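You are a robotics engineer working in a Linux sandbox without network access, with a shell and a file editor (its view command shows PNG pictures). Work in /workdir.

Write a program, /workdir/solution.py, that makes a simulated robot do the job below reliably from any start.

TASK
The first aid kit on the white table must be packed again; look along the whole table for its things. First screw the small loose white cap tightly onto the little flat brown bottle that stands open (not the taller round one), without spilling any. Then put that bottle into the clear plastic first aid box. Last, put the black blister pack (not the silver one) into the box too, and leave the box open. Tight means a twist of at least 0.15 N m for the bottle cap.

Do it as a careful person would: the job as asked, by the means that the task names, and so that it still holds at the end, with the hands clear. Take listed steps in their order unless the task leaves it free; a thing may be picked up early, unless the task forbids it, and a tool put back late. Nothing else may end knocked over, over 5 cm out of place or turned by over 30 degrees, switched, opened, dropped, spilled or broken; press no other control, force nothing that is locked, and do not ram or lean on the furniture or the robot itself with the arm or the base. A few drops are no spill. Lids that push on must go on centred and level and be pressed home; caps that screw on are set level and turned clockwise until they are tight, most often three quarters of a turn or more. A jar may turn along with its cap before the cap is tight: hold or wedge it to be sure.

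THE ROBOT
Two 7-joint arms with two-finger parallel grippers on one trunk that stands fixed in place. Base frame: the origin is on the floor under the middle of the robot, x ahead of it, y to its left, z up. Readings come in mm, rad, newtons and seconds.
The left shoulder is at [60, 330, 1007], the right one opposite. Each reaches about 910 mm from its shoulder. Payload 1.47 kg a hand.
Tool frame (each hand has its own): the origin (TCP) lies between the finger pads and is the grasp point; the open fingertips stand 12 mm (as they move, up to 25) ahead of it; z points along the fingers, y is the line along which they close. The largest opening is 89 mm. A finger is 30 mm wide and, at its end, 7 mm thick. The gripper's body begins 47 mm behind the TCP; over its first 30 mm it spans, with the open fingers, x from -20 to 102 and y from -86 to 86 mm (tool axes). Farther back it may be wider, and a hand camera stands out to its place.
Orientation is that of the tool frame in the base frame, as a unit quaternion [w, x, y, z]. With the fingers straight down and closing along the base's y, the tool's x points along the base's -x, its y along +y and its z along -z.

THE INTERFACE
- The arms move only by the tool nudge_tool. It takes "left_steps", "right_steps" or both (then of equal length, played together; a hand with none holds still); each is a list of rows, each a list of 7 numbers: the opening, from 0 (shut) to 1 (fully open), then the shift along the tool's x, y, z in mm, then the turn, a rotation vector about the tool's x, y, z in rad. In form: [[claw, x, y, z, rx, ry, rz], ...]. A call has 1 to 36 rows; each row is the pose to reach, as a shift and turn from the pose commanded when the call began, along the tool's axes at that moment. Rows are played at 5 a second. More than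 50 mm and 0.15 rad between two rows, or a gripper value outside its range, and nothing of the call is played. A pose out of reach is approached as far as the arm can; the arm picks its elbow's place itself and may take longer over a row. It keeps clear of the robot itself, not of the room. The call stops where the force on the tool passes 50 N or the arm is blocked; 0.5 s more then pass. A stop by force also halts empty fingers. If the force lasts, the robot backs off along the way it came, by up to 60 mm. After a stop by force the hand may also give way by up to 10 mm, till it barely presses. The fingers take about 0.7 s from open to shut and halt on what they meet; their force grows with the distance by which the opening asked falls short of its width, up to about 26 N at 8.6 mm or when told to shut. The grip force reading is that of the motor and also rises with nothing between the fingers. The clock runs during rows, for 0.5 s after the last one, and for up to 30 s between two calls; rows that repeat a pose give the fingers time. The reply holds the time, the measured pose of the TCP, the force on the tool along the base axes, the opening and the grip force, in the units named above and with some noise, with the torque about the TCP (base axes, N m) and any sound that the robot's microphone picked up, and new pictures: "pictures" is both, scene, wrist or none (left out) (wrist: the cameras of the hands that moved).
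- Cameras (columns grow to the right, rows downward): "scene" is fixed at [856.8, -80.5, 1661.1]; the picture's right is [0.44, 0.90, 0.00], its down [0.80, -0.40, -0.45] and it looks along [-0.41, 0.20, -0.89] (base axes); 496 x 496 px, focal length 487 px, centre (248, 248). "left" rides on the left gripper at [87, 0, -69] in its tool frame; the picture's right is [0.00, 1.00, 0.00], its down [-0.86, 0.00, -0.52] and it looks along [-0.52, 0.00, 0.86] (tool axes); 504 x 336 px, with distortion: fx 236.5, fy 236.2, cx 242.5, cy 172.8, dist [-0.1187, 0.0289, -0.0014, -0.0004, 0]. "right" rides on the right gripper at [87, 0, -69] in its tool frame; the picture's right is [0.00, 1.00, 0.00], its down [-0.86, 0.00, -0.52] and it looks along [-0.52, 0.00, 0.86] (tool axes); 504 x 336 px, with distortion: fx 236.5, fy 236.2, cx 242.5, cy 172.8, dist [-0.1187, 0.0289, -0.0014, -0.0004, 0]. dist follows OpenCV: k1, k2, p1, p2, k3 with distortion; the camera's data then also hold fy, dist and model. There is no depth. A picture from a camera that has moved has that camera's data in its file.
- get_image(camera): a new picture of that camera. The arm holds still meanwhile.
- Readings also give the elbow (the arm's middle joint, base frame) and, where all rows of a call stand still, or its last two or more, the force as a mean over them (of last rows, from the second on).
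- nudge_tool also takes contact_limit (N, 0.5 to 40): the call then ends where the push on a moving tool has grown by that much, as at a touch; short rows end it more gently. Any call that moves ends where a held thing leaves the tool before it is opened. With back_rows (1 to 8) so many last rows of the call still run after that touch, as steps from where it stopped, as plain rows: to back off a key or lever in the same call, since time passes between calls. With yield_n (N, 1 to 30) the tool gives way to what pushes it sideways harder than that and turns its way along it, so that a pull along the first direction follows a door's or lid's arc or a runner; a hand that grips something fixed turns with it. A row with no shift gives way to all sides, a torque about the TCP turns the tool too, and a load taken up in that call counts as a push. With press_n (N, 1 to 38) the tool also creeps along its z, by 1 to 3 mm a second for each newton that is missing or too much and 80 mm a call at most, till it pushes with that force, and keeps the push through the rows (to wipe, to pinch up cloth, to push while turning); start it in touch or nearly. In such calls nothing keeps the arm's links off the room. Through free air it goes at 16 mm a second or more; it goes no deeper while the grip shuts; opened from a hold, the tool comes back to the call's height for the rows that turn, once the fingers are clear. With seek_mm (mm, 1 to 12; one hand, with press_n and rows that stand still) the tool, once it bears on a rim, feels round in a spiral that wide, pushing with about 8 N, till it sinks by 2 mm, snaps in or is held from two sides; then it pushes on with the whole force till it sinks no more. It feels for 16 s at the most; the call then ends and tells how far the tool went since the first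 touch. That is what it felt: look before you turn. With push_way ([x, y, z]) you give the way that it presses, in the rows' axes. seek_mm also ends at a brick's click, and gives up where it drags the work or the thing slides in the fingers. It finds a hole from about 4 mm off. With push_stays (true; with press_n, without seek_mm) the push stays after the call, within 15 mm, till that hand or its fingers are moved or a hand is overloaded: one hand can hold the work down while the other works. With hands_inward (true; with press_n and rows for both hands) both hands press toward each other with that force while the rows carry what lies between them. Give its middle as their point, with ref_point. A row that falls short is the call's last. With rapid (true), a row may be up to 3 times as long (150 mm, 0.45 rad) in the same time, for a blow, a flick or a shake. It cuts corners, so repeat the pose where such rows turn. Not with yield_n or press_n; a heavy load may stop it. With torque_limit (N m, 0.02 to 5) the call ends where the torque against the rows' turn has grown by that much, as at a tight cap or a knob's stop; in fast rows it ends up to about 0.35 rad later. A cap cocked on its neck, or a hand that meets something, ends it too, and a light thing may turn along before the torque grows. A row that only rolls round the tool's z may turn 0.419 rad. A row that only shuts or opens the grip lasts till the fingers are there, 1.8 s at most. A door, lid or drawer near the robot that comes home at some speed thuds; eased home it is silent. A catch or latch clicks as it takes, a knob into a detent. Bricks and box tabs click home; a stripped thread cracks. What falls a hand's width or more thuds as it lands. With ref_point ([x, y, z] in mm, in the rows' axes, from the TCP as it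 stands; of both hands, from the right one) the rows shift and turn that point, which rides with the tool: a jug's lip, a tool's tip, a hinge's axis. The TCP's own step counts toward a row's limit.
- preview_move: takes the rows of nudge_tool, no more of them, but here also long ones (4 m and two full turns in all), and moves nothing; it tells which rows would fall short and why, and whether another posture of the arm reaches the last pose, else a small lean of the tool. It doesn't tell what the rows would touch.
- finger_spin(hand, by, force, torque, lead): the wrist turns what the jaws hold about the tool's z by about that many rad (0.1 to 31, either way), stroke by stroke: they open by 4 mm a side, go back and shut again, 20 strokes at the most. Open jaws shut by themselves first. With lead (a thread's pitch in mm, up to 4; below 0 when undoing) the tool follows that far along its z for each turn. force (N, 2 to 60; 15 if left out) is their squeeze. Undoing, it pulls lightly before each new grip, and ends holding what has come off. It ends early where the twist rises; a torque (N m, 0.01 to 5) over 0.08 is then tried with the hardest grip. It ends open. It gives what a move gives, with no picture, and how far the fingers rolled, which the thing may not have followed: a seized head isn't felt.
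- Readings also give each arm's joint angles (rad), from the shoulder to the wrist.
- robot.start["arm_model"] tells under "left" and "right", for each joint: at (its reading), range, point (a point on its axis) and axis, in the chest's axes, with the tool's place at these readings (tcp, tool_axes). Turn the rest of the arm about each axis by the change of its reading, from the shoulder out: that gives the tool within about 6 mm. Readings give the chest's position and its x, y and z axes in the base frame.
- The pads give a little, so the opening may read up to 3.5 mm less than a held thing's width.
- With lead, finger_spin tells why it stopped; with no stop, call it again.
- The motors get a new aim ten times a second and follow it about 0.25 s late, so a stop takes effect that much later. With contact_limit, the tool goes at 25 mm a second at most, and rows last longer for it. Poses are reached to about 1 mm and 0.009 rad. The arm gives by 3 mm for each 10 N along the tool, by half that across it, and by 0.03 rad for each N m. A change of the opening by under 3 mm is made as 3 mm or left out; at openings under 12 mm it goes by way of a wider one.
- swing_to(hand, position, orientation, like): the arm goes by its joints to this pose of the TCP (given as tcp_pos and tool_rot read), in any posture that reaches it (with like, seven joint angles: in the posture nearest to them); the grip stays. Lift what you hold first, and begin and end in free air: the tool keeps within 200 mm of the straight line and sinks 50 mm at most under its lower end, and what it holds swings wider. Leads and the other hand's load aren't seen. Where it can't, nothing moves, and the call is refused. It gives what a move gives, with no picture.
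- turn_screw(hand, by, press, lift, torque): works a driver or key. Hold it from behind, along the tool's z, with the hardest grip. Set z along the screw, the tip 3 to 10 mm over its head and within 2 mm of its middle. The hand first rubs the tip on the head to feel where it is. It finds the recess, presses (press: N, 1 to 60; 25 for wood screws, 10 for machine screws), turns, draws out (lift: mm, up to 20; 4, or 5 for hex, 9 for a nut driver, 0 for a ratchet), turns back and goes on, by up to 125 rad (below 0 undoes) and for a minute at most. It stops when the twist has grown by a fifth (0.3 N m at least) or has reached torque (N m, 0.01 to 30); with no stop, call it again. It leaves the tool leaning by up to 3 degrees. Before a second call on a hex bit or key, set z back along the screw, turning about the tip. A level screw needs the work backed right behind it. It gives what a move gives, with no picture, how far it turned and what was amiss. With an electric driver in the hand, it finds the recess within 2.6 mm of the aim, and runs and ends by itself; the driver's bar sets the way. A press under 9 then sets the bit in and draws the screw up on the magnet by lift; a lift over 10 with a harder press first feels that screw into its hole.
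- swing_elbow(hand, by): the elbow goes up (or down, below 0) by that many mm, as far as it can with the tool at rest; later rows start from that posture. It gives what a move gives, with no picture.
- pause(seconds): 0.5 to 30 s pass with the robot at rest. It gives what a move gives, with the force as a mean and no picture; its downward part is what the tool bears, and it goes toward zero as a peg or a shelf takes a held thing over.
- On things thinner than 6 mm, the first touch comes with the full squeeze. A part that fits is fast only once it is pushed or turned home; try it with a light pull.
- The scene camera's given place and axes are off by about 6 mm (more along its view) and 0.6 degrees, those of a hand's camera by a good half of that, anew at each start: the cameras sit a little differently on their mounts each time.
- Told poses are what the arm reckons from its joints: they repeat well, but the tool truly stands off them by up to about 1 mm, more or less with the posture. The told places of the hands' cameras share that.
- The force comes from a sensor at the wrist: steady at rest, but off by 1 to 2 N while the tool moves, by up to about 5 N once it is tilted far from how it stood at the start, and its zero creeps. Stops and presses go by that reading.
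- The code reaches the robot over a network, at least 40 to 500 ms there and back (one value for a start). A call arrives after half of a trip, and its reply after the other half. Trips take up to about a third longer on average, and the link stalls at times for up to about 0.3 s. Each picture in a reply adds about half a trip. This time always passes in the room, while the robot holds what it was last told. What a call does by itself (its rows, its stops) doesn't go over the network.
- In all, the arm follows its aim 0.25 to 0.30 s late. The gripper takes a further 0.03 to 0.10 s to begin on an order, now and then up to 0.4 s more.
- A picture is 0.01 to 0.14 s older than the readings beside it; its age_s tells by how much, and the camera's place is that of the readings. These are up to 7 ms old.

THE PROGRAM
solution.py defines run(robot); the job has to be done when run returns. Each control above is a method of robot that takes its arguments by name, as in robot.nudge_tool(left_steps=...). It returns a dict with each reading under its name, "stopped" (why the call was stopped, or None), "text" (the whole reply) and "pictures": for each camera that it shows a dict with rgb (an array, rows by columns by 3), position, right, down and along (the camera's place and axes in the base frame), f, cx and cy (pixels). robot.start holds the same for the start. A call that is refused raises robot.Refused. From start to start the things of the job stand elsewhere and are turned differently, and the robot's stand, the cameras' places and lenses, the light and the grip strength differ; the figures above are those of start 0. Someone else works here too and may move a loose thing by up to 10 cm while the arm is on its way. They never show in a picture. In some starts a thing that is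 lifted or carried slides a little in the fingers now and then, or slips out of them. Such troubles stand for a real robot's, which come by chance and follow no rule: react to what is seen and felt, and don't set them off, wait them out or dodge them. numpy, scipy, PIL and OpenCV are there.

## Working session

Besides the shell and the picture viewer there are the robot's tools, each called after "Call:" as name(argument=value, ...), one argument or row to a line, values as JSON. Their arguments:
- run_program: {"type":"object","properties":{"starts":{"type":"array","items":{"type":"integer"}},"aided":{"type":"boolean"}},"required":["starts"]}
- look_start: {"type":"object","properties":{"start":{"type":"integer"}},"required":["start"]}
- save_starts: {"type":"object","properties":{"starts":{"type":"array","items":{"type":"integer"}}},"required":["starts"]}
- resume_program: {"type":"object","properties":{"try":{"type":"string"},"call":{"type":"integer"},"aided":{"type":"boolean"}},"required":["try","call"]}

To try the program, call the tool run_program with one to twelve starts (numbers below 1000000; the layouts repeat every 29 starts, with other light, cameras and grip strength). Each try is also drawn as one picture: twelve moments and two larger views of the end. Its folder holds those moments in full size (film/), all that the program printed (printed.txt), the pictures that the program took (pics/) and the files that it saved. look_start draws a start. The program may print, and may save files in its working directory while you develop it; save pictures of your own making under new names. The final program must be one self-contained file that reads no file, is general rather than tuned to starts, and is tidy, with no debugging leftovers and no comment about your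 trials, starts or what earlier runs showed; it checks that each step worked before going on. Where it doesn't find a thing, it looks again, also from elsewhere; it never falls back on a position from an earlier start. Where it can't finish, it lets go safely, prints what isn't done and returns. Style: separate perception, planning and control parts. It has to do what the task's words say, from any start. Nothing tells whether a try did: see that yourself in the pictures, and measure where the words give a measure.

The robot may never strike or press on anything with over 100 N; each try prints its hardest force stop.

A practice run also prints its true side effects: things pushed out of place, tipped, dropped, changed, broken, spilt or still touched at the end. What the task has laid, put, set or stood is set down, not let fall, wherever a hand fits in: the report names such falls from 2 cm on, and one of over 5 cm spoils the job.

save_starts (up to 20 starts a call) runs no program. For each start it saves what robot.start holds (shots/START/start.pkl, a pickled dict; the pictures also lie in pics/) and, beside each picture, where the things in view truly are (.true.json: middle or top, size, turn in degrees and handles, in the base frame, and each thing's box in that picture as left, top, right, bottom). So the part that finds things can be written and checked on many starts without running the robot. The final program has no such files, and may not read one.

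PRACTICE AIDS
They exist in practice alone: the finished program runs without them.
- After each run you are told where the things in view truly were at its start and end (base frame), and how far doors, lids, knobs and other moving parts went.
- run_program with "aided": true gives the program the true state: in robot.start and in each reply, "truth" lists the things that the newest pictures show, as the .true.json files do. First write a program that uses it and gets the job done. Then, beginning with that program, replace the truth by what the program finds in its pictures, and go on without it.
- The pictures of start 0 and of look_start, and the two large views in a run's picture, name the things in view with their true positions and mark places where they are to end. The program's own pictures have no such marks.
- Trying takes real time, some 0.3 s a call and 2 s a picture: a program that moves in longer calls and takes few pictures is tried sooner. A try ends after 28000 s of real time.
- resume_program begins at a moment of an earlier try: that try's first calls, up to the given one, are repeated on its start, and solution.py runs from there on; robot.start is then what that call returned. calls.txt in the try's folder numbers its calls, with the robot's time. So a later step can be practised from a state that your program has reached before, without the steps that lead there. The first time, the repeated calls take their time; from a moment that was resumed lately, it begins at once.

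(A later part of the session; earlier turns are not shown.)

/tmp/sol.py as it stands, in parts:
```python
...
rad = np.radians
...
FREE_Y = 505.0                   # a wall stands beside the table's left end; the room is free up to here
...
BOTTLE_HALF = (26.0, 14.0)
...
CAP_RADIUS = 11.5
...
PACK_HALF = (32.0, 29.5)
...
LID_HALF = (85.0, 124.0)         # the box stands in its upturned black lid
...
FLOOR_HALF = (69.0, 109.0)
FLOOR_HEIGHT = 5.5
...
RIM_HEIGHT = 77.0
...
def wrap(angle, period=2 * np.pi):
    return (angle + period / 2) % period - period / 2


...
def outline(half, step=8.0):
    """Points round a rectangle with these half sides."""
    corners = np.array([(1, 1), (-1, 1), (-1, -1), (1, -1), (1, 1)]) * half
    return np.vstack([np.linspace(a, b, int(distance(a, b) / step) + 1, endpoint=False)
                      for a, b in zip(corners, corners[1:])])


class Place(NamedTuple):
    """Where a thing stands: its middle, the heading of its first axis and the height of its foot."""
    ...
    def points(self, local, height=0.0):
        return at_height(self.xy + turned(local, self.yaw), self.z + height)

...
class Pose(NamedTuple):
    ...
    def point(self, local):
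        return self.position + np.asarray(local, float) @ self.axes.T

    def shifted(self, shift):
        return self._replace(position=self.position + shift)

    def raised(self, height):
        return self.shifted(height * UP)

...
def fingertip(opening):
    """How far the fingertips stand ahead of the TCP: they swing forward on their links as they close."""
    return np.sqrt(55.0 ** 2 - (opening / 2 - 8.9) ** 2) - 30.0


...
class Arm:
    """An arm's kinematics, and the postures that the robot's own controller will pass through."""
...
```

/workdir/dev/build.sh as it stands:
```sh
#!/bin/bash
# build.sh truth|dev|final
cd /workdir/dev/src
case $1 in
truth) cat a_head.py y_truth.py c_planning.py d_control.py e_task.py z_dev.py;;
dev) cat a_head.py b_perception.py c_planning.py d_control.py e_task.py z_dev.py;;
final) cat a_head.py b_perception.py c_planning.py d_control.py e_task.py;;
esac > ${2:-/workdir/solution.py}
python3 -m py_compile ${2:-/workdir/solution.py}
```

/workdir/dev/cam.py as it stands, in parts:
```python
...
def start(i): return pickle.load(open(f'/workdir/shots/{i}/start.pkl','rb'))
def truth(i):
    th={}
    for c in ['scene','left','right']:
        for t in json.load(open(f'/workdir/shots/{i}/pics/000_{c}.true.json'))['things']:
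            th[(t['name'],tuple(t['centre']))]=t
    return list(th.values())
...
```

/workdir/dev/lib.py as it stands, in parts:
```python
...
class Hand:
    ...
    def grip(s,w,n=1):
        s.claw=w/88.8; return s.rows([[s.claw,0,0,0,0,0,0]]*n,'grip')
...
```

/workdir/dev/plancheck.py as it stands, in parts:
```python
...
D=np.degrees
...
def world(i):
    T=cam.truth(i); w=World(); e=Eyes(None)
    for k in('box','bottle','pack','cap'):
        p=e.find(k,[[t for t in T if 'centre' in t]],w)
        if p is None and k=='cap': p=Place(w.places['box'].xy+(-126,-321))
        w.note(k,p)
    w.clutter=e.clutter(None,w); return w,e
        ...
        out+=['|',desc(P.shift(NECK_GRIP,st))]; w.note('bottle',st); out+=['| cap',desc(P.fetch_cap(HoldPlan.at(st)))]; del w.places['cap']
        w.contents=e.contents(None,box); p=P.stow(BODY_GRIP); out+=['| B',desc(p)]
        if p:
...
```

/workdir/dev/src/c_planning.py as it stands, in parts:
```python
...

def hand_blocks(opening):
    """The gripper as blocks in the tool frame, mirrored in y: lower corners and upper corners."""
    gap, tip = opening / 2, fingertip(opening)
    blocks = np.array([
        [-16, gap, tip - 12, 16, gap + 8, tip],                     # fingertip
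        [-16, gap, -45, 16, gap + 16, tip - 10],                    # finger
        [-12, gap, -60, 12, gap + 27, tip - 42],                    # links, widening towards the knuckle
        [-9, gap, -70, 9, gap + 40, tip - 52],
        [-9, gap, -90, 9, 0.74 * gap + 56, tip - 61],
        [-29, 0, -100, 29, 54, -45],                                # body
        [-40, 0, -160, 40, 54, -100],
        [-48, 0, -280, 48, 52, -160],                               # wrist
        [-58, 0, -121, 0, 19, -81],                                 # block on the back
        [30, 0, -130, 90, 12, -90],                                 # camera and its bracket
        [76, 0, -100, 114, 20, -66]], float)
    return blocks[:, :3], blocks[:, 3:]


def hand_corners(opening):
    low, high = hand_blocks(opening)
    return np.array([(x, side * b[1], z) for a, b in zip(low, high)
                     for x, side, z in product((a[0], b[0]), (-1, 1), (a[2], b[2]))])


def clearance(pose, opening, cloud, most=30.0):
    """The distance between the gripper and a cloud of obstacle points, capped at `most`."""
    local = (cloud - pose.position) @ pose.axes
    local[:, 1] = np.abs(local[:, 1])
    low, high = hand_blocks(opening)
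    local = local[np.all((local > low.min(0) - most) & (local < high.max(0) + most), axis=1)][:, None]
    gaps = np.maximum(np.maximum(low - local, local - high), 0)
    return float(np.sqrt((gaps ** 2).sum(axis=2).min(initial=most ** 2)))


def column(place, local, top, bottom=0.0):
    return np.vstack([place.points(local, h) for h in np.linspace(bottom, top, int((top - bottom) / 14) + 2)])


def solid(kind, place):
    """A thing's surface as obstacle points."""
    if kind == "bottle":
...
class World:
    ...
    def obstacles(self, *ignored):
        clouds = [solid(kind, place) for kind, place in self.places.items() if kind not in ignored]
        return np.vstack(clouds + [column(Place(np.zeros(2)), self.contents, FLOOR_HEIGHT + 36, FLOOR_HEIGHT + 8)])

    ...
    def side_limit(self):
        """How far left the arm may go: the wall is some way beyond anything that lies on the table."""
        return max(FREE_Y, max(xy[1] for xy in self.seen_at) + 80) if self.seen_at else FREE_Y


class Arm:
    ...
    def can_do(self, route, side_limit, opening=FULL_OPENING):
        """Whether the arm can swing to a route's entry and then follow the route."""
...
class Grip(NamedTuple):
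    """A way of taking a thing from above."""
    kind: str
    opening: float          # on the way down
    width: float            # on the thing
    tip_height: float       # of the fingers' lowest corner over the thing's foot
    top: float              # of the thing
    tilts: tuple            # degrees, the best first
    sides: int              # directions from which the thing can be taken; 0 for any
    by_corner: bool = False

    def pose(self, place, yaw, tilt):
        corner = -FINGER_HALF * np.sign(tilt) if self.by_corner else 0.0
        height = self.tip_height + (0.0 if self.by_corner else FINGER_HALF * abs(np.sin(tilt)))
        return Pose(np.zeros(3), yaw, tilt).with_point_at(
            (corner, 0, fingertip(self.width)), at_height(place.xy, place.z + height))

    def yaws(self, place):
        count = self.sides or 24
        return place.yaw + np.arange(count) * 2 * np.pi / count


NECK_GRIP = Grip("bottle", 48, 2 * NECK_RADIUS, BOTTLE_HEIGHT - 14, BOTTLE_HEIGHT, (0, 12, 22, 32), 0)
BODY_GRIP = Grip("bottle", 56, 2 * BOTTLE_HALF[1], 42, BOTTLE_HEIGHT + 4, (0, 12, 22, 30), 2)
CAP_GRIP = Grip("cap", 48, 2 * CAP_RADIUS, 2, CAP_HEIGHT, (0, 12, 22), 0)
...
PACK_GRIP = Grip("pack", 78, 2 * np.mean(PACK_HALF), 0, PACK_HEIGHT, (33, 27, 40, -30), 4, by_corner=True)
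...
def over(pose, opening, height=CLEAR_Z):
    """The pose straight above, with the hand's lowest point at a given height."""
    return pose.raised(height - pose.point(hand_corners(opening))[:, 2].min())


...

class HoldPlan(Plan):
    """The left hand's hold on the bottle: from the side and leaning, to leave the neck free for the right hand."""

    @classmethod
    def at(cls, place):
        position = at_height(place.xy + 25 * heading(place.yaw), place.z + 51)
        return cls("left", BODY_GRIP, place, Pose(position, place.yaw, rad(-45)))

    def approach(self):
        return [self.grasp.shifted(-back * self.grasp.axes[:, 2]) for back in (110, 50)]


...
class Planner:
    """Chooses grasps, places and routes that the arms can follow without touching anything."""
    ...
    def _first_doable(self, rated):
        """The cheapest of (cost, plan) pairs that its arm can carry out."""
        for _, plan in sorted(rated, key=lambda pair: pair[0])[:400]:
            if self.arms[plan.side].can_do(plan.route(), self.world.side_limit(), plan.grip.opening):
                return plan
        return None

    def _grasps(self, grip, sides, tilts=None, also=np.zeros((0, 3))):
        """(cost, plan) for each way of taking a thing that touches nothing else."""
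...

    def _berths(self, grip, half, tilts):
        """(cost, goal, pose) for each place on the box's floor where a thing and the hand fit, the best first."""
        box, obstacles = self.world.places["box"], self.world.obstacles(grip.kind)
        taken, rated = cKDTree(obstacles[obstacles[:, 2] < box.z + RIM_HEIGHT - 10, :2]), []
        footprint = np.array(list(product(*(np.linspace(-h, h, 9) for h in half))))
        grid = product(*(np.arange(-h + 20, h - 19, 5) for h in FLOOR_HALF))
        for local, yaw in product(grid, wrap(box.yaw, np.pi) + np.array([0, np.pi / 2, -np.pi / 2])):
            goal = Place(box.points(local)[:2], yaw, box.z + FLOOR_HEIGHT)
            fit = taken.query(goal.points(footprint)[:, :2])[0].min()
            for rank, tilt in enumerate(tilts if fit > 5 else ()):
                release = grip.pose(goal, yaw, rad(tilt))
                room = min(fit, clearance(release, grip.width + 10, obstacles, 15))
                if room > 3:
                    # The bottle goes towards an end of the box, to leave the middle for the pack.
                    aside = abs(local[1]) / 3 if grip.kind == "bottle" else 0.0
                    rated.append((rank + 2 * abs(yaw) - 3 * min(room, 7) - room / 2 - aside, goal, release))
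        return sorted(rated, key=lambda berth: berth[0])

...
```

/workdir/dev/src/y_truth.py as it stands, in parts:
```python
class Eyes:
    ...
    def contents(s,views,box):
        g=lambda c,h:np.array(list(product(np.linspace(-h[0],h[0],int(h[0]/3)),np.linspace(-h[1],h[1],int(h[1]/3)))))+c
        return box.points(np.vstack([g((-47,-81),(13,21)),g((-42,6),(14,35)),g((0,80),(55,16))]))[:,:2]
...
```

View /workdir/start0/pics/000_scene.png

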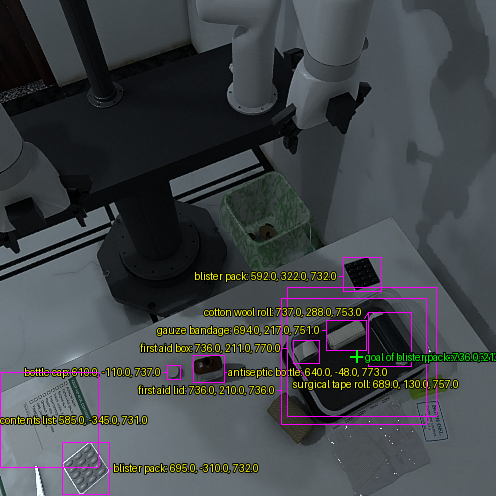

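```bash
cd /workdir/dev; cat ../runs/019_start4/printed.txt | head -30; python3 - <<'E'
import cam,json
for t in cam.truth(0): print(t)
E
```

```text
8 half width beyond gap 15.899999999999977 [665.1 211.1 818.9] 639.0 [-0.5, -0.7, 0.3]
20 half width beyond gap 16.799999999999955 [611.8 210.6 805.9] 637.0 [0.2, -0.5, 0.0]
30 half width beyond gap 17.5 [663.5 210.5 796.8] 639.0 [-0.1, -0.4, 0.2]
40 half width beyond gap 18.399999999999977 [666.6 211.  786.3] 643.0 [-0.6, -0.3, 0.0]
50 half width beyond gap 27.5 [659.5 210.7 776.4] 645.0 [-0.1, -0.4, -0.2]
60 half width beyond gap 34.200000000000045 [646.8 210.7 767.2] 639.0 [-1.3, 0.3, 5.2]
{'name': 'antiseptic bottle', 'centre': [640.0, -48.0, 773.0], 'size': [52.0, 28.0, 87.0], 'yaw': -103.0, 'tilt': 0, 'foot_top_z': [730.0, 817.0], 'box': [294, 192, 329, 231]}
{'name': 'first aid box', 'centre': [736.0, 211.0, 770.0], 'size': [162.0, 240.0, 74.0], 'yaw': 1.0, 'tilt': 0, 'foot_top_z': [733.0, 807.0], 'box': [363, 205, 487, 278]}
{'name': 'blister pack', 'centre': [592.0, 322.0, 732.0], 'size': [64.0, 59.0, 4.0], 'yaw': -7.0, 'tilt': 0, 'foot_top_z': [730.0, 734.0], 'box': [456, 165, 494, 192]}
{'name': 'bottle cap', 'centre': [610.0, -110.0, 737.0], 'size': [23.0, 23.0, 14.0], 'yaw': 0.0, 'tilt': 0, 'foot_top_z': [730.0, 744.0], 'box': [273, 181, 286, 195]}
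{'name': 'gauze bandage', 'centre': [694.0, 217.0, 751.0], 'corners': [[706.0, 251.0, 747.0], [681.0, 251.0, 754.0], [682.0, 181.0, 747.0], [707.0, 182.0, 747.0]], 'top_z': 765.0, 'box': [401, 213, 437, 226]}
{'name': 'contents list', 'centre': [585.0, -345.0, 731.0], 'corners': [[632.0, -268.0, 730.0], [528.0, -275.0, 731.0], [538.0, -422.0, 730.0], [643.0, -415.0, 730.0]], 'top_z': 732.0, 'own_corners': [[538.0, -422.0, 730.0], [643.0, -415.0, 730.0], [632.0, -268.0, 730.0], [528.0, -275.0, 731.0]], 'lies_open': 1.0, 'box': [118, 148, 202, 198]}
{'name': 'surgical tape roll', 'centre': [689.0, 130.0, 757.0], 'size': [42.0, 42.0, 25.0], 'yaw': 90.0, 'tilt': 90, 'foot_top_z': [727.0, 786.0], 'box': [374, 211, 398, 234]}
{'name': 'cotton wool roll', 'centre': [737.0, 288.0, 753.0], 'corners': [[787.0, 300.0, 755.0], [685.0, 299.0, 749.0], [686.0, 274.0, 755.0], [782.0, 271.0, 751.0]], 'top_z': 768.0, 'box': [423, 214, 455, 252]}
{'name': 'first aid lid', 'centre': [736.0, 210.0, 736.0], 'size': [170.0, 248.0, 12.0], 'yaw': -179.0, 'tilt': 180, 'foot_top_z': [730.0, 741.0], 'box': [358, 200, 465, 257]}
{'name': 'blister pack', 'centre': [695.0, -310.0, 732.0], 'size': [64.0, 59.0, 4.0], 'yaw': 14.0, 'tilt': 0, 'foot_top_z': [730.0, 734.0], 'box': [168, 204, 202, 229]}
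```

View /workdir/v/grip2.png

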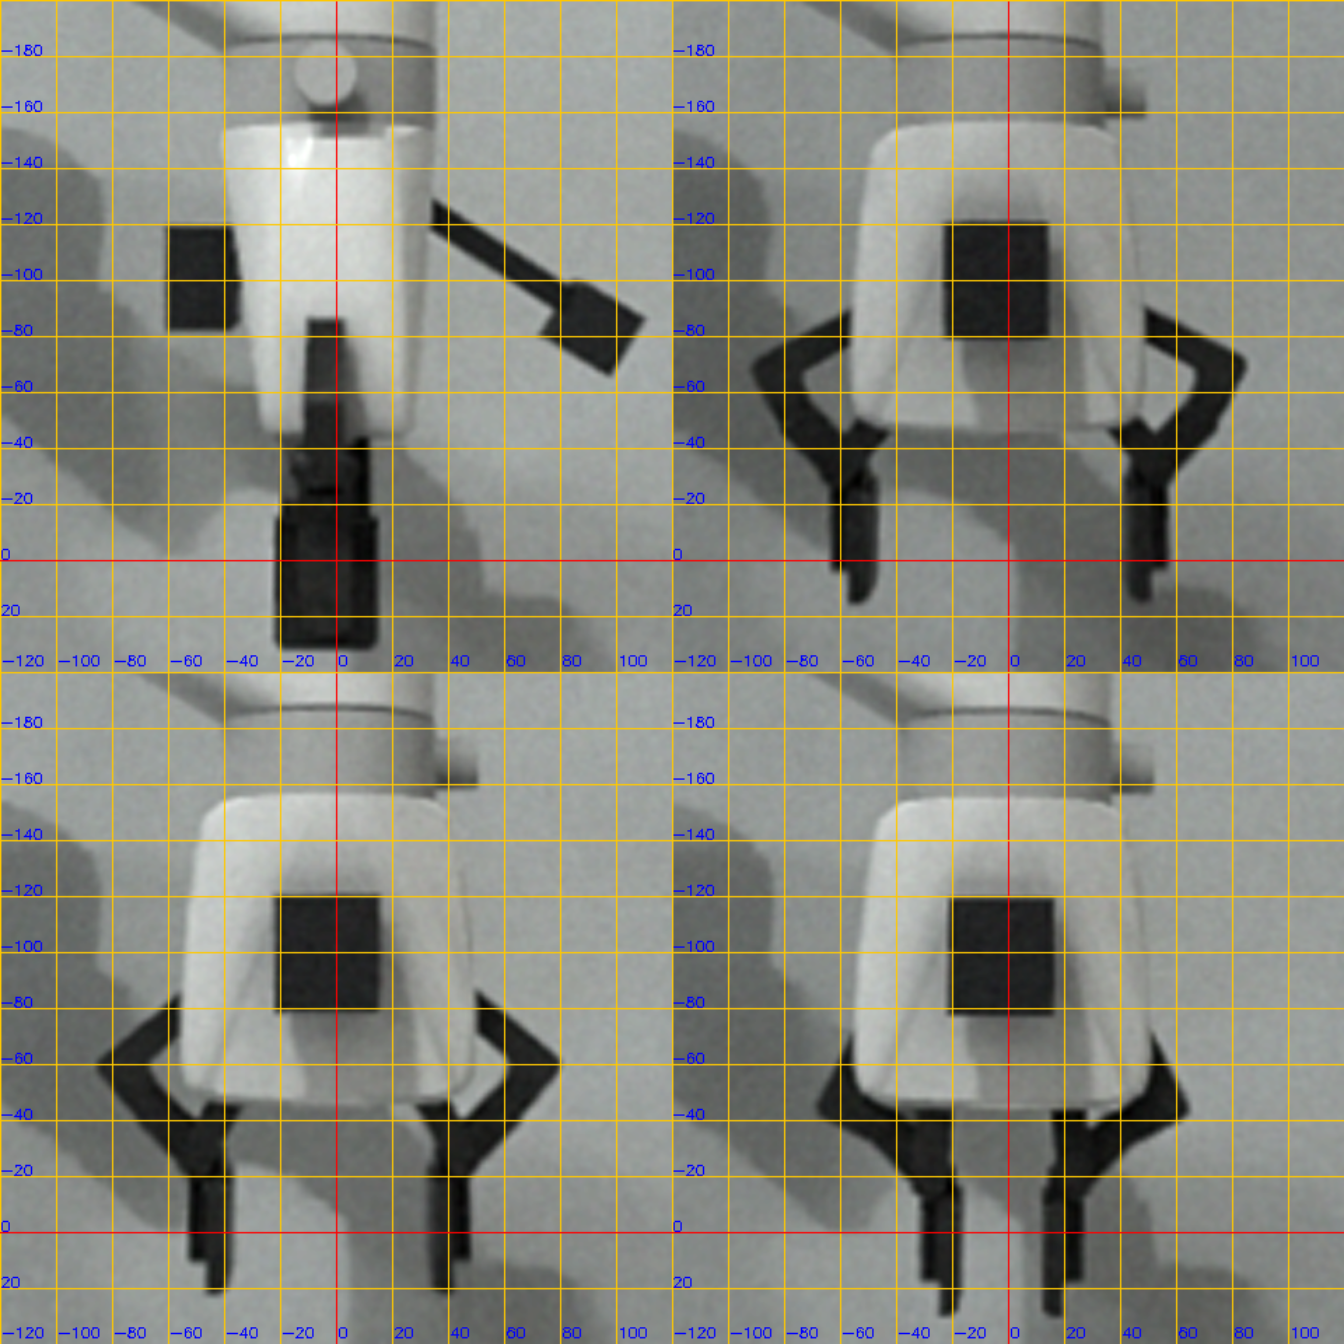

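```bash
cd /workdir/dev; python3 - <<'E'
import re
p='src/c_planning.py'; s=open(p).read()
a=s.index('def hand_blocks'); b=s.index('def column')
s=s[:a]+'''def hand_blocks(opening):
    """The gripper as blocks in the tool frame, mirrored in y: lower corners and upper corners."""
    gap, tip = opening / 2, fingertip(opening)
    knuckle_back, knuckle_out = 61.5 + 0.23 * opening, 55.5 - 0.13 * opening
    links = [[-11, gap, tip - knuckle_back - 12, 11, gap + 16 + (knuckle_out - 16) * (part + 0.15),
              tip - 40 - (knuckle_back - 40) * part] for part in np.arange(6) / 6]
    blocks = np.array(links + [
        [-16, gap, tip - 12, 16, gap + 9, tip],                     # fingertip
        [-16, gap, -45, 16, gap + 16, tip - 7],                     # finger
        [-29, 0, -100, 29, 54, -45],                                # body
        [-40, 0, -160, 40, 54, -100],
        [-48, 0, -280, 48, 52, -160],                               # wrist
        [-58, 0, -121, 0, 19, -81],                                 # block on the back
        [30, 0, -130, 90, 12, -90],                                 # camera and its bracket
        [76, 0, -100, 114, 20, -66]], float)
    return blocks[:, :3], blocks[:, 3:]


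def hand_corners(opening):
    low, high = hand_blocks(opening)
    return np.array([(x, side * b[1], z) for a, b in zip(low, high)
                     for x, side, z in product((a[0], b[0]), (-1, 1), (a[2], b[2]))])


def hand_gaps(pose, opening, cloud, most=30.0):
    """Each obstacle point's distance from the gripper, capped at `most`."""
    local = (cloud - pose.position) @ pose.axes
    local[:, 1] = np.abs(local[:, 1])
    gaps = np.full(len(cloud), float(most))
    for low, high in zip(*hand_blocks(opening)):
        outside = np.maximum(np.maximum(low - local, local - high), 0)
        gaps = np.minimum(gaps, np.sqrt(np.einsum("ij,ij->i", outside, outside)))
    return gaps


def clearance(pose, opening, cloud, most=30.0):
    near = np.linalg.norm(cloud - pose.point((20, 0, -100)), axis=1) < 190 + most
    return float(hand_gaps(pose, opening, cloud[near], most).min(initial=most))


'''+s[b:]
s=s.replace("FLOOR_HEIGHT + 36, FLOOR_HEIGHT + 8)","FLOOR_HEIGHT + 33, FLOOR_HEIGHT + 8)")
a=s.index('    def _berths')
s=s[:a]+'''    def _berths(self, grip):
        """The places on the box's floor where a thing and the hand that brings it have room."""
        box, obstacles = self.world.places["box"], self.world.obstacles(grip.kind)
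        obstacles = obstacles[np.all(np.abs(box.local(obstacles)) < LID_HALF, axis=1)]
        taken, berths = cKDTree(obstacles[:, :2]), []
        footprint = np.array(list(product(*(np.linspace(-h, h, 9) for h in grip.half))))
        grid = product(*(np.arange(-h + 20, h - 19, 5) for h in FLOOR_HALF))
        for local, yaw in product(grid, wrap(box.yaw, np.pi) + np.array([0, np.pi / 2, -np.pi / 2])):
            goal = Place(box.points(local)[:2], yaw, box.z + FLOOR_HEIGHT)
            if taken.query(goal.points(footprint)[:, :2])[0].min() > 4:
                for tilt in (0, 12, 22, 30):
                    berth = Berth(grip, goal, grip.pose(goal, yaw, rad(tilt)))
                    berths.append(berth._replace(room=berth.gaps(obstacles).min()))
        return [berth for berth in berths if berth.room > 1]

    def _sharing(self, berths, later):
        """The berths, each with no more room than the best of the later berths keeps beside it."""
        clouds = np.array([solid(berth.grip.kind, berth.goal) for berth in berths])
        kept = np.zeros(len(berths))
        for other in sorted(later, key=Berth.cost)[:150]:
            gaps = other.gaps(clouds.reshape(-1, 3)).reshape(len(berths), -1).min(axis=1)
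            kept = np.maximum(kept, np.minimum(gaps, other.room) - other.lean_cost())
        return [berth._replace(room=min(berth.room, room + 0.1 * berth.room)) for berth, room in zip(berths, kept)]

    def stow(self, grip, then=None):
        """The left hand takes a thing and stands it on a free part of the box's floor, sparing room for the next."""
        arm, limit = self.arms["left"], self.world.side_limit()
        lift = 12 + (RIM_HEIGHT if grip.kind == "bottle" else FLOOR_HEIGHT + BODY_GRIP.top + 12)
        grasps, berths, tried = self._grasps(grip, ["left"]), self._berths(grip), 0
        if then and berths:
            berths = self._sharing(berths, self._berths(then))
        for _, goal, release, _ in sorted(berths, key=Berth.cost)[:300]:
            if not arm.can_do([over(release, grip.opening), release], limit, grip.opening):
                continue
            rated = []
            for cost, plan in grasps:
                above = release.raised(lift - FLOOR_HEIGHT)
                if grip.by_corner:      # The pack may lean, so the hand stands up before it turns.
                    upright = grip.pose(plan.place, plan.grasp.yaw, 0.0).raised(lift)
                    inboard = upright.shifted([0, min(0, FREE_Y - 150 - upright.position[1]), 0])
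                    way = (inboard, inboard._replace(yaw=release.yaw), above)
                elif np.isclose(plan.grasp.tilt, release.tilt):
                    way = (above,)
                else:
                    continue
                rated.append((cost + 2 * abs(plan.grasp.yaw - release.yaw),
                              plan._replace(lift=lift, onward=(*way, release), goal=goal)))
            plan, tried = self._first_doable(rated), tried + 1
            if plan or tried > 12:
                return plan
        return None

'''
s=s.replace('''    sides: int              # directions from which the thing can be taken; 0 for any
    by_corner: bool = False
''','''    sides: int              # directions from which the thing can be taken; 0 for any
    by_corner: bool = False

    @property
    def half(self):
        return {"bottle": BOTTLE_HALF, "cap": (CAP_RADIUS,) * 2, "pack": (max(PACK_HALF),) * 2}[self.kind]
''')
s=s.replace('''class HoldPlan(Plan):''','''class Berth(NamedTuple):
    """A place for a thing in the box, with the hand's pose there and the room round both."""
    grip: Grip
    goal: Place
    release: Pose
    room: float = 0.0

    def gaps(self, cloud):
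        """Each obstacle point's distance from the opened hand or from the way down of the thing."""
        beside = np.maximum(np.abs(self.goal.local(cloud)) - self.grip.half, 0)
        return np.minimum(hand_gaps(self.release, self.grip.width + 10, cloud), np.linalg.norm(beside, axis=1))

    def lean_cost(self):
        return 2 * abs(self.release.tilt - rad(self.grip.tilts[0]))

    def cost(self):
        return self.lean_cost() + abs(self.release.yaw) - min(self.room, 8) - self.room / 10


class HoldPlan(Plan):''')
open(p,'w').write(s)
p='plancheck.py'; s=open(p).read(); s=s.replace('P.stow(BODY_GRIP)','P.stow(BODY_GRIP,PACK_GRIP)'); open(p,'w').write(s)
E
./build.sh truth /tmp/sol.py; export OMP_NUM_THREADS=1; python3 plancheck.py 0 1 2 3 4 5 6
```

```text
0 [736. 211.] W [570.  -5.] | r y32 t0 L5 n2 ->y75 t0 | cap r y-15 t0 L122 n1 ->y-20 t0 | B l y-60 t0 L89 n2 ->y-89 t0 [  1. -79.] 12 | P None 26.7s
1 [686. 261.] W [525.  40.] | l y-32 t0 L5 n2 ->y30 t0 | cap r y-15 t0 L122 n1 ->y-20 t0 | B l y-60 t0 L89 n2 ->y-89 t0 [  1. -79.] 12 | P l y43 t40 L120 n4 ->y1 t0 25 [31.  6.] 5 26.2s
2 [736. 211.] W [555. -20.] | l y-13 t0 L5 n2 ->y0 t0 | cap r y-15 t0 L122 n1 ->y-20 t0 | B l y-60 t0 L89 n2 ->y-89 t0 [  1. -79.] 12 | P l y56 t27 L120 n4 ->y1 t12 7 [31.  6.] 4 27.5s
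3 [736. 211.] W [555. -20.] | r y29 t0 L5 n2 ->y90 t0 | cap r y-15 t0 L122 n1 ->y-20 t0 | B l y-60 t0 L89 n2 ->y-89 t0 [  1. -79.] 12 | P l y82 t27 L120 n4 ->y1 t12 18 [31.  6.] 4 26.6s
4 [636. 211.] W [585. -35.] | r y30 t12 L5 n2 ->y45 t12 | cap r y-45 t0 L122 n1 ->y-20 t0 | B l y-60 t0 L89 n2 ->y-89 t0 [  1. -79.] 12 | P l y88 t33 L120 n4 ->y1 t0 19 [31.  6.] 5 26.5s
5 [686. 211.] W [540.  -5.] | l y-11 t0 L5 n2 ->y-45 t0 | cap r y-30 t0 L122 n1 ->y-20 t0 | B l y-60 t0 L89 n2 ->y-89 t0 [  1. -79.] 12 | P l y30 t33 L120 n4 ->y1 t0 30 [31.  6.] 5 26.7s
6 [736. 211.] W [570.  -5.] | r y22 t0 L5 n2 ->y90 t0 | cap r y-15 t0 L122 n1 ->y-20 t0 | B l y-60 t0 L89 n2 ->y-89 t0 [  1. -79.] 12 | P None 26.3s
```

```bash
cd /workdir/dev; export OMP_NUM_THREADS=1; cat > /tmp/t.py <<'E'
from plancheck import *
i=0; S=cam.start(i); arms={s:Arm(S,s) for s in('left','right')}; w,e=world(i); P=Planner(arms,w); box=w.places['box']; w.contents=e.contents(None,box); del w.places['cap']; del w.places['bottle']; del w.places['pack']
t=time.time(); B=P._berths(BODY_GRIP); K=P._berths(PACK_GRIP); print(len(B),len(K),time.time()-t)
d=lambda b:f"{box.local(b.goal.xy).round()} y{D(b.release.yaw):.0f} t{D(b.release.tilt):.0f} r{b.room:.1f}"
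for tl in (0,12,22,30):
    k=sorted([b for b in K if abs(D(b.release.tilt)-tl)<1],key=lambda b:-b.room); print(tl,len(k),[d(b) for b in k[:6]])
    for tb in (0,12,22):
        BB=[b for b in B if abs(D(b.release.tilt)-tb)<1 and b.room>3 and box.local(b.goal.xy)[1]<-50]
        clouds=np.array([solid('bottle',b.goal) for b in BB]); R=np.array([b.room for b in BB]); best=(0,)
        for o in k:
            if o.room<best[0]: break
            g=np.minimum(np.minimum(o.gaps(clouds.reshape(-1,3)).reshape(len(BB),-1).min(1),o.room),R); j=g.argmax()
            if g[j]>best[0]: best=(round(g[j],1),d(o),d(BB[j]))
        print('   ',tb,best)
E
cp /tmp/t.py ./t.py; python3 t.py
```

```text
2616 172 2.187761068344116
0 50 ['[21. -9.] y1 t0 r16.0', '[ 21. -14.] y1 t0 r16.0', '[21. -4.] y1 t0 r15.1', '[ 21. -19.] y1 t0 r13.8', '[16. -9.] y1 t0 r12.0', '[ 16. -19.] y1 t0 r12.0']
    0 (np.float64(4.0), '[31.  6.] y1 t0 r6.0', '[  1. -79.] y-89 t0 r4.0')
    12 (np.float64(4.0), '[31.  6.] y1 t0 r6.0', '[  1. -79.] y-89 t12 r4.0')
    22 (np.float64(4.0), '[31.  6.] y1 t0 r6.0', '[  1. -79.] y-89 t22 r4.0')
12 50 ['[21. -9.] y1 t12 r16.0', '[ 21. -14.] y1 t12 r16.0', '[21. -4.] y1 t12 r15.0', '[ 21. -19.] y1 t12 r13.7', '[16. -9.] y1 t12 r12.0', '[ 16. -19.] y1 t12 r12.0']
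    0 (np.float64(4.0), '[31.  6.] y1 t12 r6.0', '[-14. -79.] y91 t0 r4.0')
    12 (np.float64(4.0), '[31.  6.] y1 t12 r6.0', '[-14. -79.] y91 t12 r4.0')
    22 (np.float64(4.0), '[31.  6.] y1 t12 r6.0', '[-14. -79.] y91 t22 r4.0')
22 45 ['[21. -9.] y1 t22 r16.0', '[ 21. -14.] y1 t22 r16.0', '[21. -4.] y1 t22 r14.2', '[ 21. -19.] y1 t22 r13.6', '[16. -9.] y1 t22 r12.0', '[ 16. -19.] y1 t22 r12.0']
    0 (np.float64(4.0), '[31.  6.] y1 t22 r6.0', '[-14. -79.] y91 t0 r4.0')
    12 (np.float64(4.0), '[31.  6.] y1 t22 r6.0', '[-14. -79.] y91 t12 r4.0')
    22 (np.float64(4.0), '[31.  6.] y1 t22 r6.0', '[-14. -79.] y91 t22 r4.0')
30 27 ['[26. -9.] y1 t30 r8.7', '[ 26. -19.] y1 t30 r8.7', '[26. -4.] y1 t30 r8.7', '[ 26. -14.] y1 t30 r8.7', '[26.  1.] y1 t30 r8.7', '[ 26. -24.] y1 t30 r8.5']
    0 (np.float64(1.2), '[21. 11.] y1 t30 r1.2', '[ 31. -79.] y91 t0 r4.0')
    12 (np.float64(1.2), '[21. 11.] y1 t30 r1.2', '[ 31. -79.] y91 t12 r4.0')
    22 (np.float64(1.2), '[21. 11.] y1 t30 r1.2', '[ 31. -79.] y91 t22 r4.0')
```

```bash
cd /workdir/dev; python3 - <<'E'
p='src/c_planning.py'; s=open(p).read()
a=s.index('    def _berths'); b=s.index('    def stow')
s=s[:a]+'''    def _berths(self, grip, off_middle=0.0):
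        """The places on the box's floor where a thing and the hand that brings it have room."""
        box, obstacles = self.world.places["box"], self.world.obstacles(grip.kind)
        obstacles = obstacles[np.all(np.abs(box.local(obstacles)) < LID_HALF, axis=1)]
        taken, berths = cKDTree(obstacles[:, :2]), []
        footprint = np.array(list(product(*(np.linspace(-h, h, 9) for h in grip.half))))
        grid = [spot for spot in product(*(np.arange(-h + 20, h - 19, 4) for h in FLOOR_HALF)) if abs(spot[1]) >= off_middle]
        for local, yaw in product(grid, wrap(box.yaw, np.pi) + np.array([0, np.pi / 2, -np.pi / 2])):
            goal = Place(box.points(local)[:2], yaw, box.z + FLOOR_HEIGHT)
            if taken.query(goal.points(footprint)[:, :2])[0].min() > 4:
                for tilt in (0, 12, 22):
                    berth = Berth(grip, goal, grip.pose(goal, yaw, rad(tilt)))
                    room = berth.gaps(obstacles).min()
                    if room < 1:
                        break
                    berths.append(berth._replace(room=room))
        return berths

    @staticmethod
    def _sharing(berths, later):
        """The berths, each with its room cut to what the best of the later berths keeps beside it."""
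        clouds = np.array([column(berth.goal, outline(berth.grip.half, 12), berth.grip.top - 16, 30) for berth in berths])
        kept = np.zeros(len(berths))
        for other in later:
            unsure = np.flatnonzero(kept < min(other.room, 8) - other.lean_cost())
            gaps = other.gaps(clouds[unsure].reshape(-1, 3)).reshape(len(unsure), clouds.shape[1]).min(axis=1)
            kept[unsure] = np.maximum(kept[unsure], np.minimum(gaps, other.room) - other.lean_cost())
        return [berth._replace(room=min(berth.room, room) + (berth.room + room) / 20) for berth, room in zip(berths, kept)]

'''+s[b:]
s=s.replace("self._berths(grip), 0","self._berths(grip, 60 if then else 0), 0")
s=s.replace('BODY_GRIP = Grip("bottle", 56, 2 * BOTTLE_HALF[1], 42,','BODY_GRIP = Grip("bottle", 56, 2 * BOTTLE_HALF[1], 47,')
s=s.replace("FLOOR_HEIGHT + 33, FLOOR_HEIGHT + 8)","FLOOR_HEIGHT + 40, FLOOR_HEIGHT + 12)")
s=s.replace("return 2 * abs(self.release.tilt - rad(self.grip.tilts[0]))","return 4 * abs(self.release.tilt - rad(self.grip.tilts[0]))")
s=s.replace("self.lean_cost() + abs(self.release.yaw) -","self.lean_cost() + abs(self.release.yaw) / 4 -")
open(p,'w').write(s)
E
./build.sh truth /tmp/sol.py; export OMP_NUM_THREADS=1 OPENBLAS_NUM_THREADS=1; (python3 plancheck.py $(seq 0 14) > /tmp/a.txt &  python3 plancheck.py $(seq 15 28) >/tmp/b.txt; wait); cat /tmp/a.txt /tmp/b.txt | sed 's/ L[0-9]* n[0-9]//g; s/| cap[^|]*//'
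```

```text
0 [736. 211.] W [570.  -5.] | r y32 t0 ->y75 t0 | B l y-60 t0 ->y-89 t0 [ -9. -77.] 8 | P None 4.8s
1 [686. 261.] W [525.  40.] | l y-32 t0 ->y30 t0 | B l y-60 t0 ->y-89 t0 [ -9. -77.] 8 | P l y43 t40 ->y1 t12 25 [23.  7.] 3 4.8s
2 [736. 211.] W [555. -20.] | l y-13 t0 ->y0 t0 | B l y-60 t0 ->y-89 t0 [ -9. -77.] 8 | P l y56 t27 ->y1 t12 7 [23.  7.] 3 4.9s
3 [736. 211.] W [555. -20.] | r y29 t0 ->y90 t0 | B l y-60 t0 ->y-89 t0 [ -9. -77.] 8 | P l y82 t27 ->y1 t12 18 [23.  7.] 3 5.0s
4 [636. 211.] W [585. -35.] | r y30 t12 ->y45 t12 | B l y-60 t0 ->y-89 t0 [ -9. -77.] 8 | P l y88 t33 ->y1 t12 19 [23.  7.] 3 4.9s
5 [686. 211.] W [540.  -5.] | l y-11 t0 ->y-45 t0 | B l y-60 t0 ->y-89 t0 [ -9. -77.] 8 | P l y30 t33 ->y1 t12 30 [23.  7.] 3 5.2s
6 [736. 211.] W [570.  -5.] | r y22 t0 ->y90 t0 | B l y-60 t0 ->y-89 t0 [ -9. -77.] 8 | P None 5.0s
7 [686. 211.] W [555.  -5.] | r y8 t0 ->y75 t0 | B l y-60 t0 ->y-89 t0 [ -9. -77.] 8 | P l y-36 t33 ->y1 t12 30 [23.  7.] 3 5.2s
8 [786. 211.] W [600. -20.] | l y-23 t0 ->y45 t0 | B l y-60 t22 ->y1 t22 [ 39. -77.] 2 | P None 5.2s
9 [536. 211.] W [495. -35.] | r y17 t0 ->y-30 t0 | B l y-60 t0 ->y-89 t0 [ -9. -77.] 8 | P l y61 t27 ->y1 t12 30 [23.  7.] 3 4.8s
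10 [786. 261.] W [570.  -5.] | l y-27 t0 ->y30 t0 | B l y-60 t22 ->y1 t22 [ 39. -77.] 2 | P None 5.3s
11 [736. 211.] W [555. -20.] | l y-18 t0 ->y30 t0 | B l y-60 t0 ->y-89 t0 [ -9. -77.] 8 | P l y117 t27 ->y1 t12 8 [23.  7.] 3 5.2s
12 [636. 211.] W [585. -35.] | l y2 t0 ->y30 t0 | B l y-60 t0 ->y-89 t0 [ -9. -77.] 8 | P l y61 t33 ->y1 t12 30 [23.  7.] 3 5.2s
13 [736. 211.] W [570.  -5.] | r y31 t0 ->y120 t0 | B l y-60 t0 ->y-89 t0 [ -9. -77.] 8 | P l y-64 t33 ->y1 t12 24 [23.  7.] 3 5.3s
14 [786. 211.] W [615.  -5.] | r y9 t0 ->y60 t0 | B l y-60 t22 ->y1 t22 [ 39. -77.] 2 | P None 5.5s
15 [736. 211.] W [570.  -5.] | l y-7 t0 ->y-15 t0 | B l y-60 t0 ->y-89 t0 [ -9. -77.] 8 | P l y67 t33 ->y1 t12 30 [23.  7.] 3 4.9s
16 [786. 211.] W [615.  -5.] | l y1 t12 ->y-0 t12 | B l y-60 t22 ->y1 t22 [ 39. -77.] 2 | P None 5.1s
17 [786. 211.] W [600.  10.] | l y-11 t0 ->y75 t0 | B l y-60 t22 ->y1 t22 [ 39. -77.] 2 | P None 5.1s
18 [686. 211.] W [555.  -5.] | l y-22 t0 ->y60 t0 | B l y-60 t0 ->y-89 t0 [ -9. -77.] 8 | P l y119 t33 ->y1 t12 28 [23.  7.] 3 4.8s
19 [736. 211.] W [570.  -5.] | r y9 t0 ->y-15 t0 | B l y-60 t0 ->y-89 t0 [ -9. -77.] 8 | P l y-81 t27 ->y1 t12 16 [23.  7.] 3 5.1s
20 [736. 261.] W [570.  40.] | l y-11 t0 ->y-0 t0 | B l y-60 t0 ->y-89 t0 [ -9. -77.] 8 | P None 5.1s
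21 [736. 211.] W [570.  -5.] | r y30 t22 ->y90 t22 | B l y-60 t0 ->y-89 t0 [ -9. -77.] 8 | P l y-42 t33 ->y1 t12 21 [23.  7.] 3 4.8s
22 [686. 211.] W [555.  -5.] | l y-26 t0 ->y-105 t0 | B l y-60 t0 ->y-89 t0 [ -9. -77.] 8 | P l y124 t33 ->y1 t12 13 [23.  7.] 3 5.1s
23 [736. 211.] W [585.  -5.] | r y20 t0 ->y30 t0 | B l y-60 t0 ->y-89 t0 [ -9. -77.] 8 | P None 5.0s
24 [736. 261.] W [570.  40.] | l y-36 t0 ->y-120 t0 | B l y-60 t0 ->y-89 t0 [ -9. -77.] 8 | P l y88 t33 ->y1 t12 10 [23.  7.] 3 4.7s
25 [736. 211.] W [555. -20.] | l y-16 t0 ->y-75 t0 | B l y-60 t0 ->y-89 t0 [ -9. -77.] 8 | P None 5.1s
26 [686. 211.] W [555.  -5.] | l y-11 t0 ->y-75 t0 | B l y-60 t0 ->y-89 t0 [ -9. -77.] 8 | P l y52 t33 ->y1 t12 30 [23.  7.] 3 5.1s
27 [736. 211.] W [555. -20.] | l y-21 t0 ->y-60 t0 | B l y-60 t0 ->y-89 t0 [ -9. -77.] 8 | P None 5.5s
28 [686. 211.] W [555.  -5.] | r y10 t0 ->y-75 t0 | B l y-60 t0 ->y-89 t0 [ -9. -77.] 8 | P None 5.3s
```

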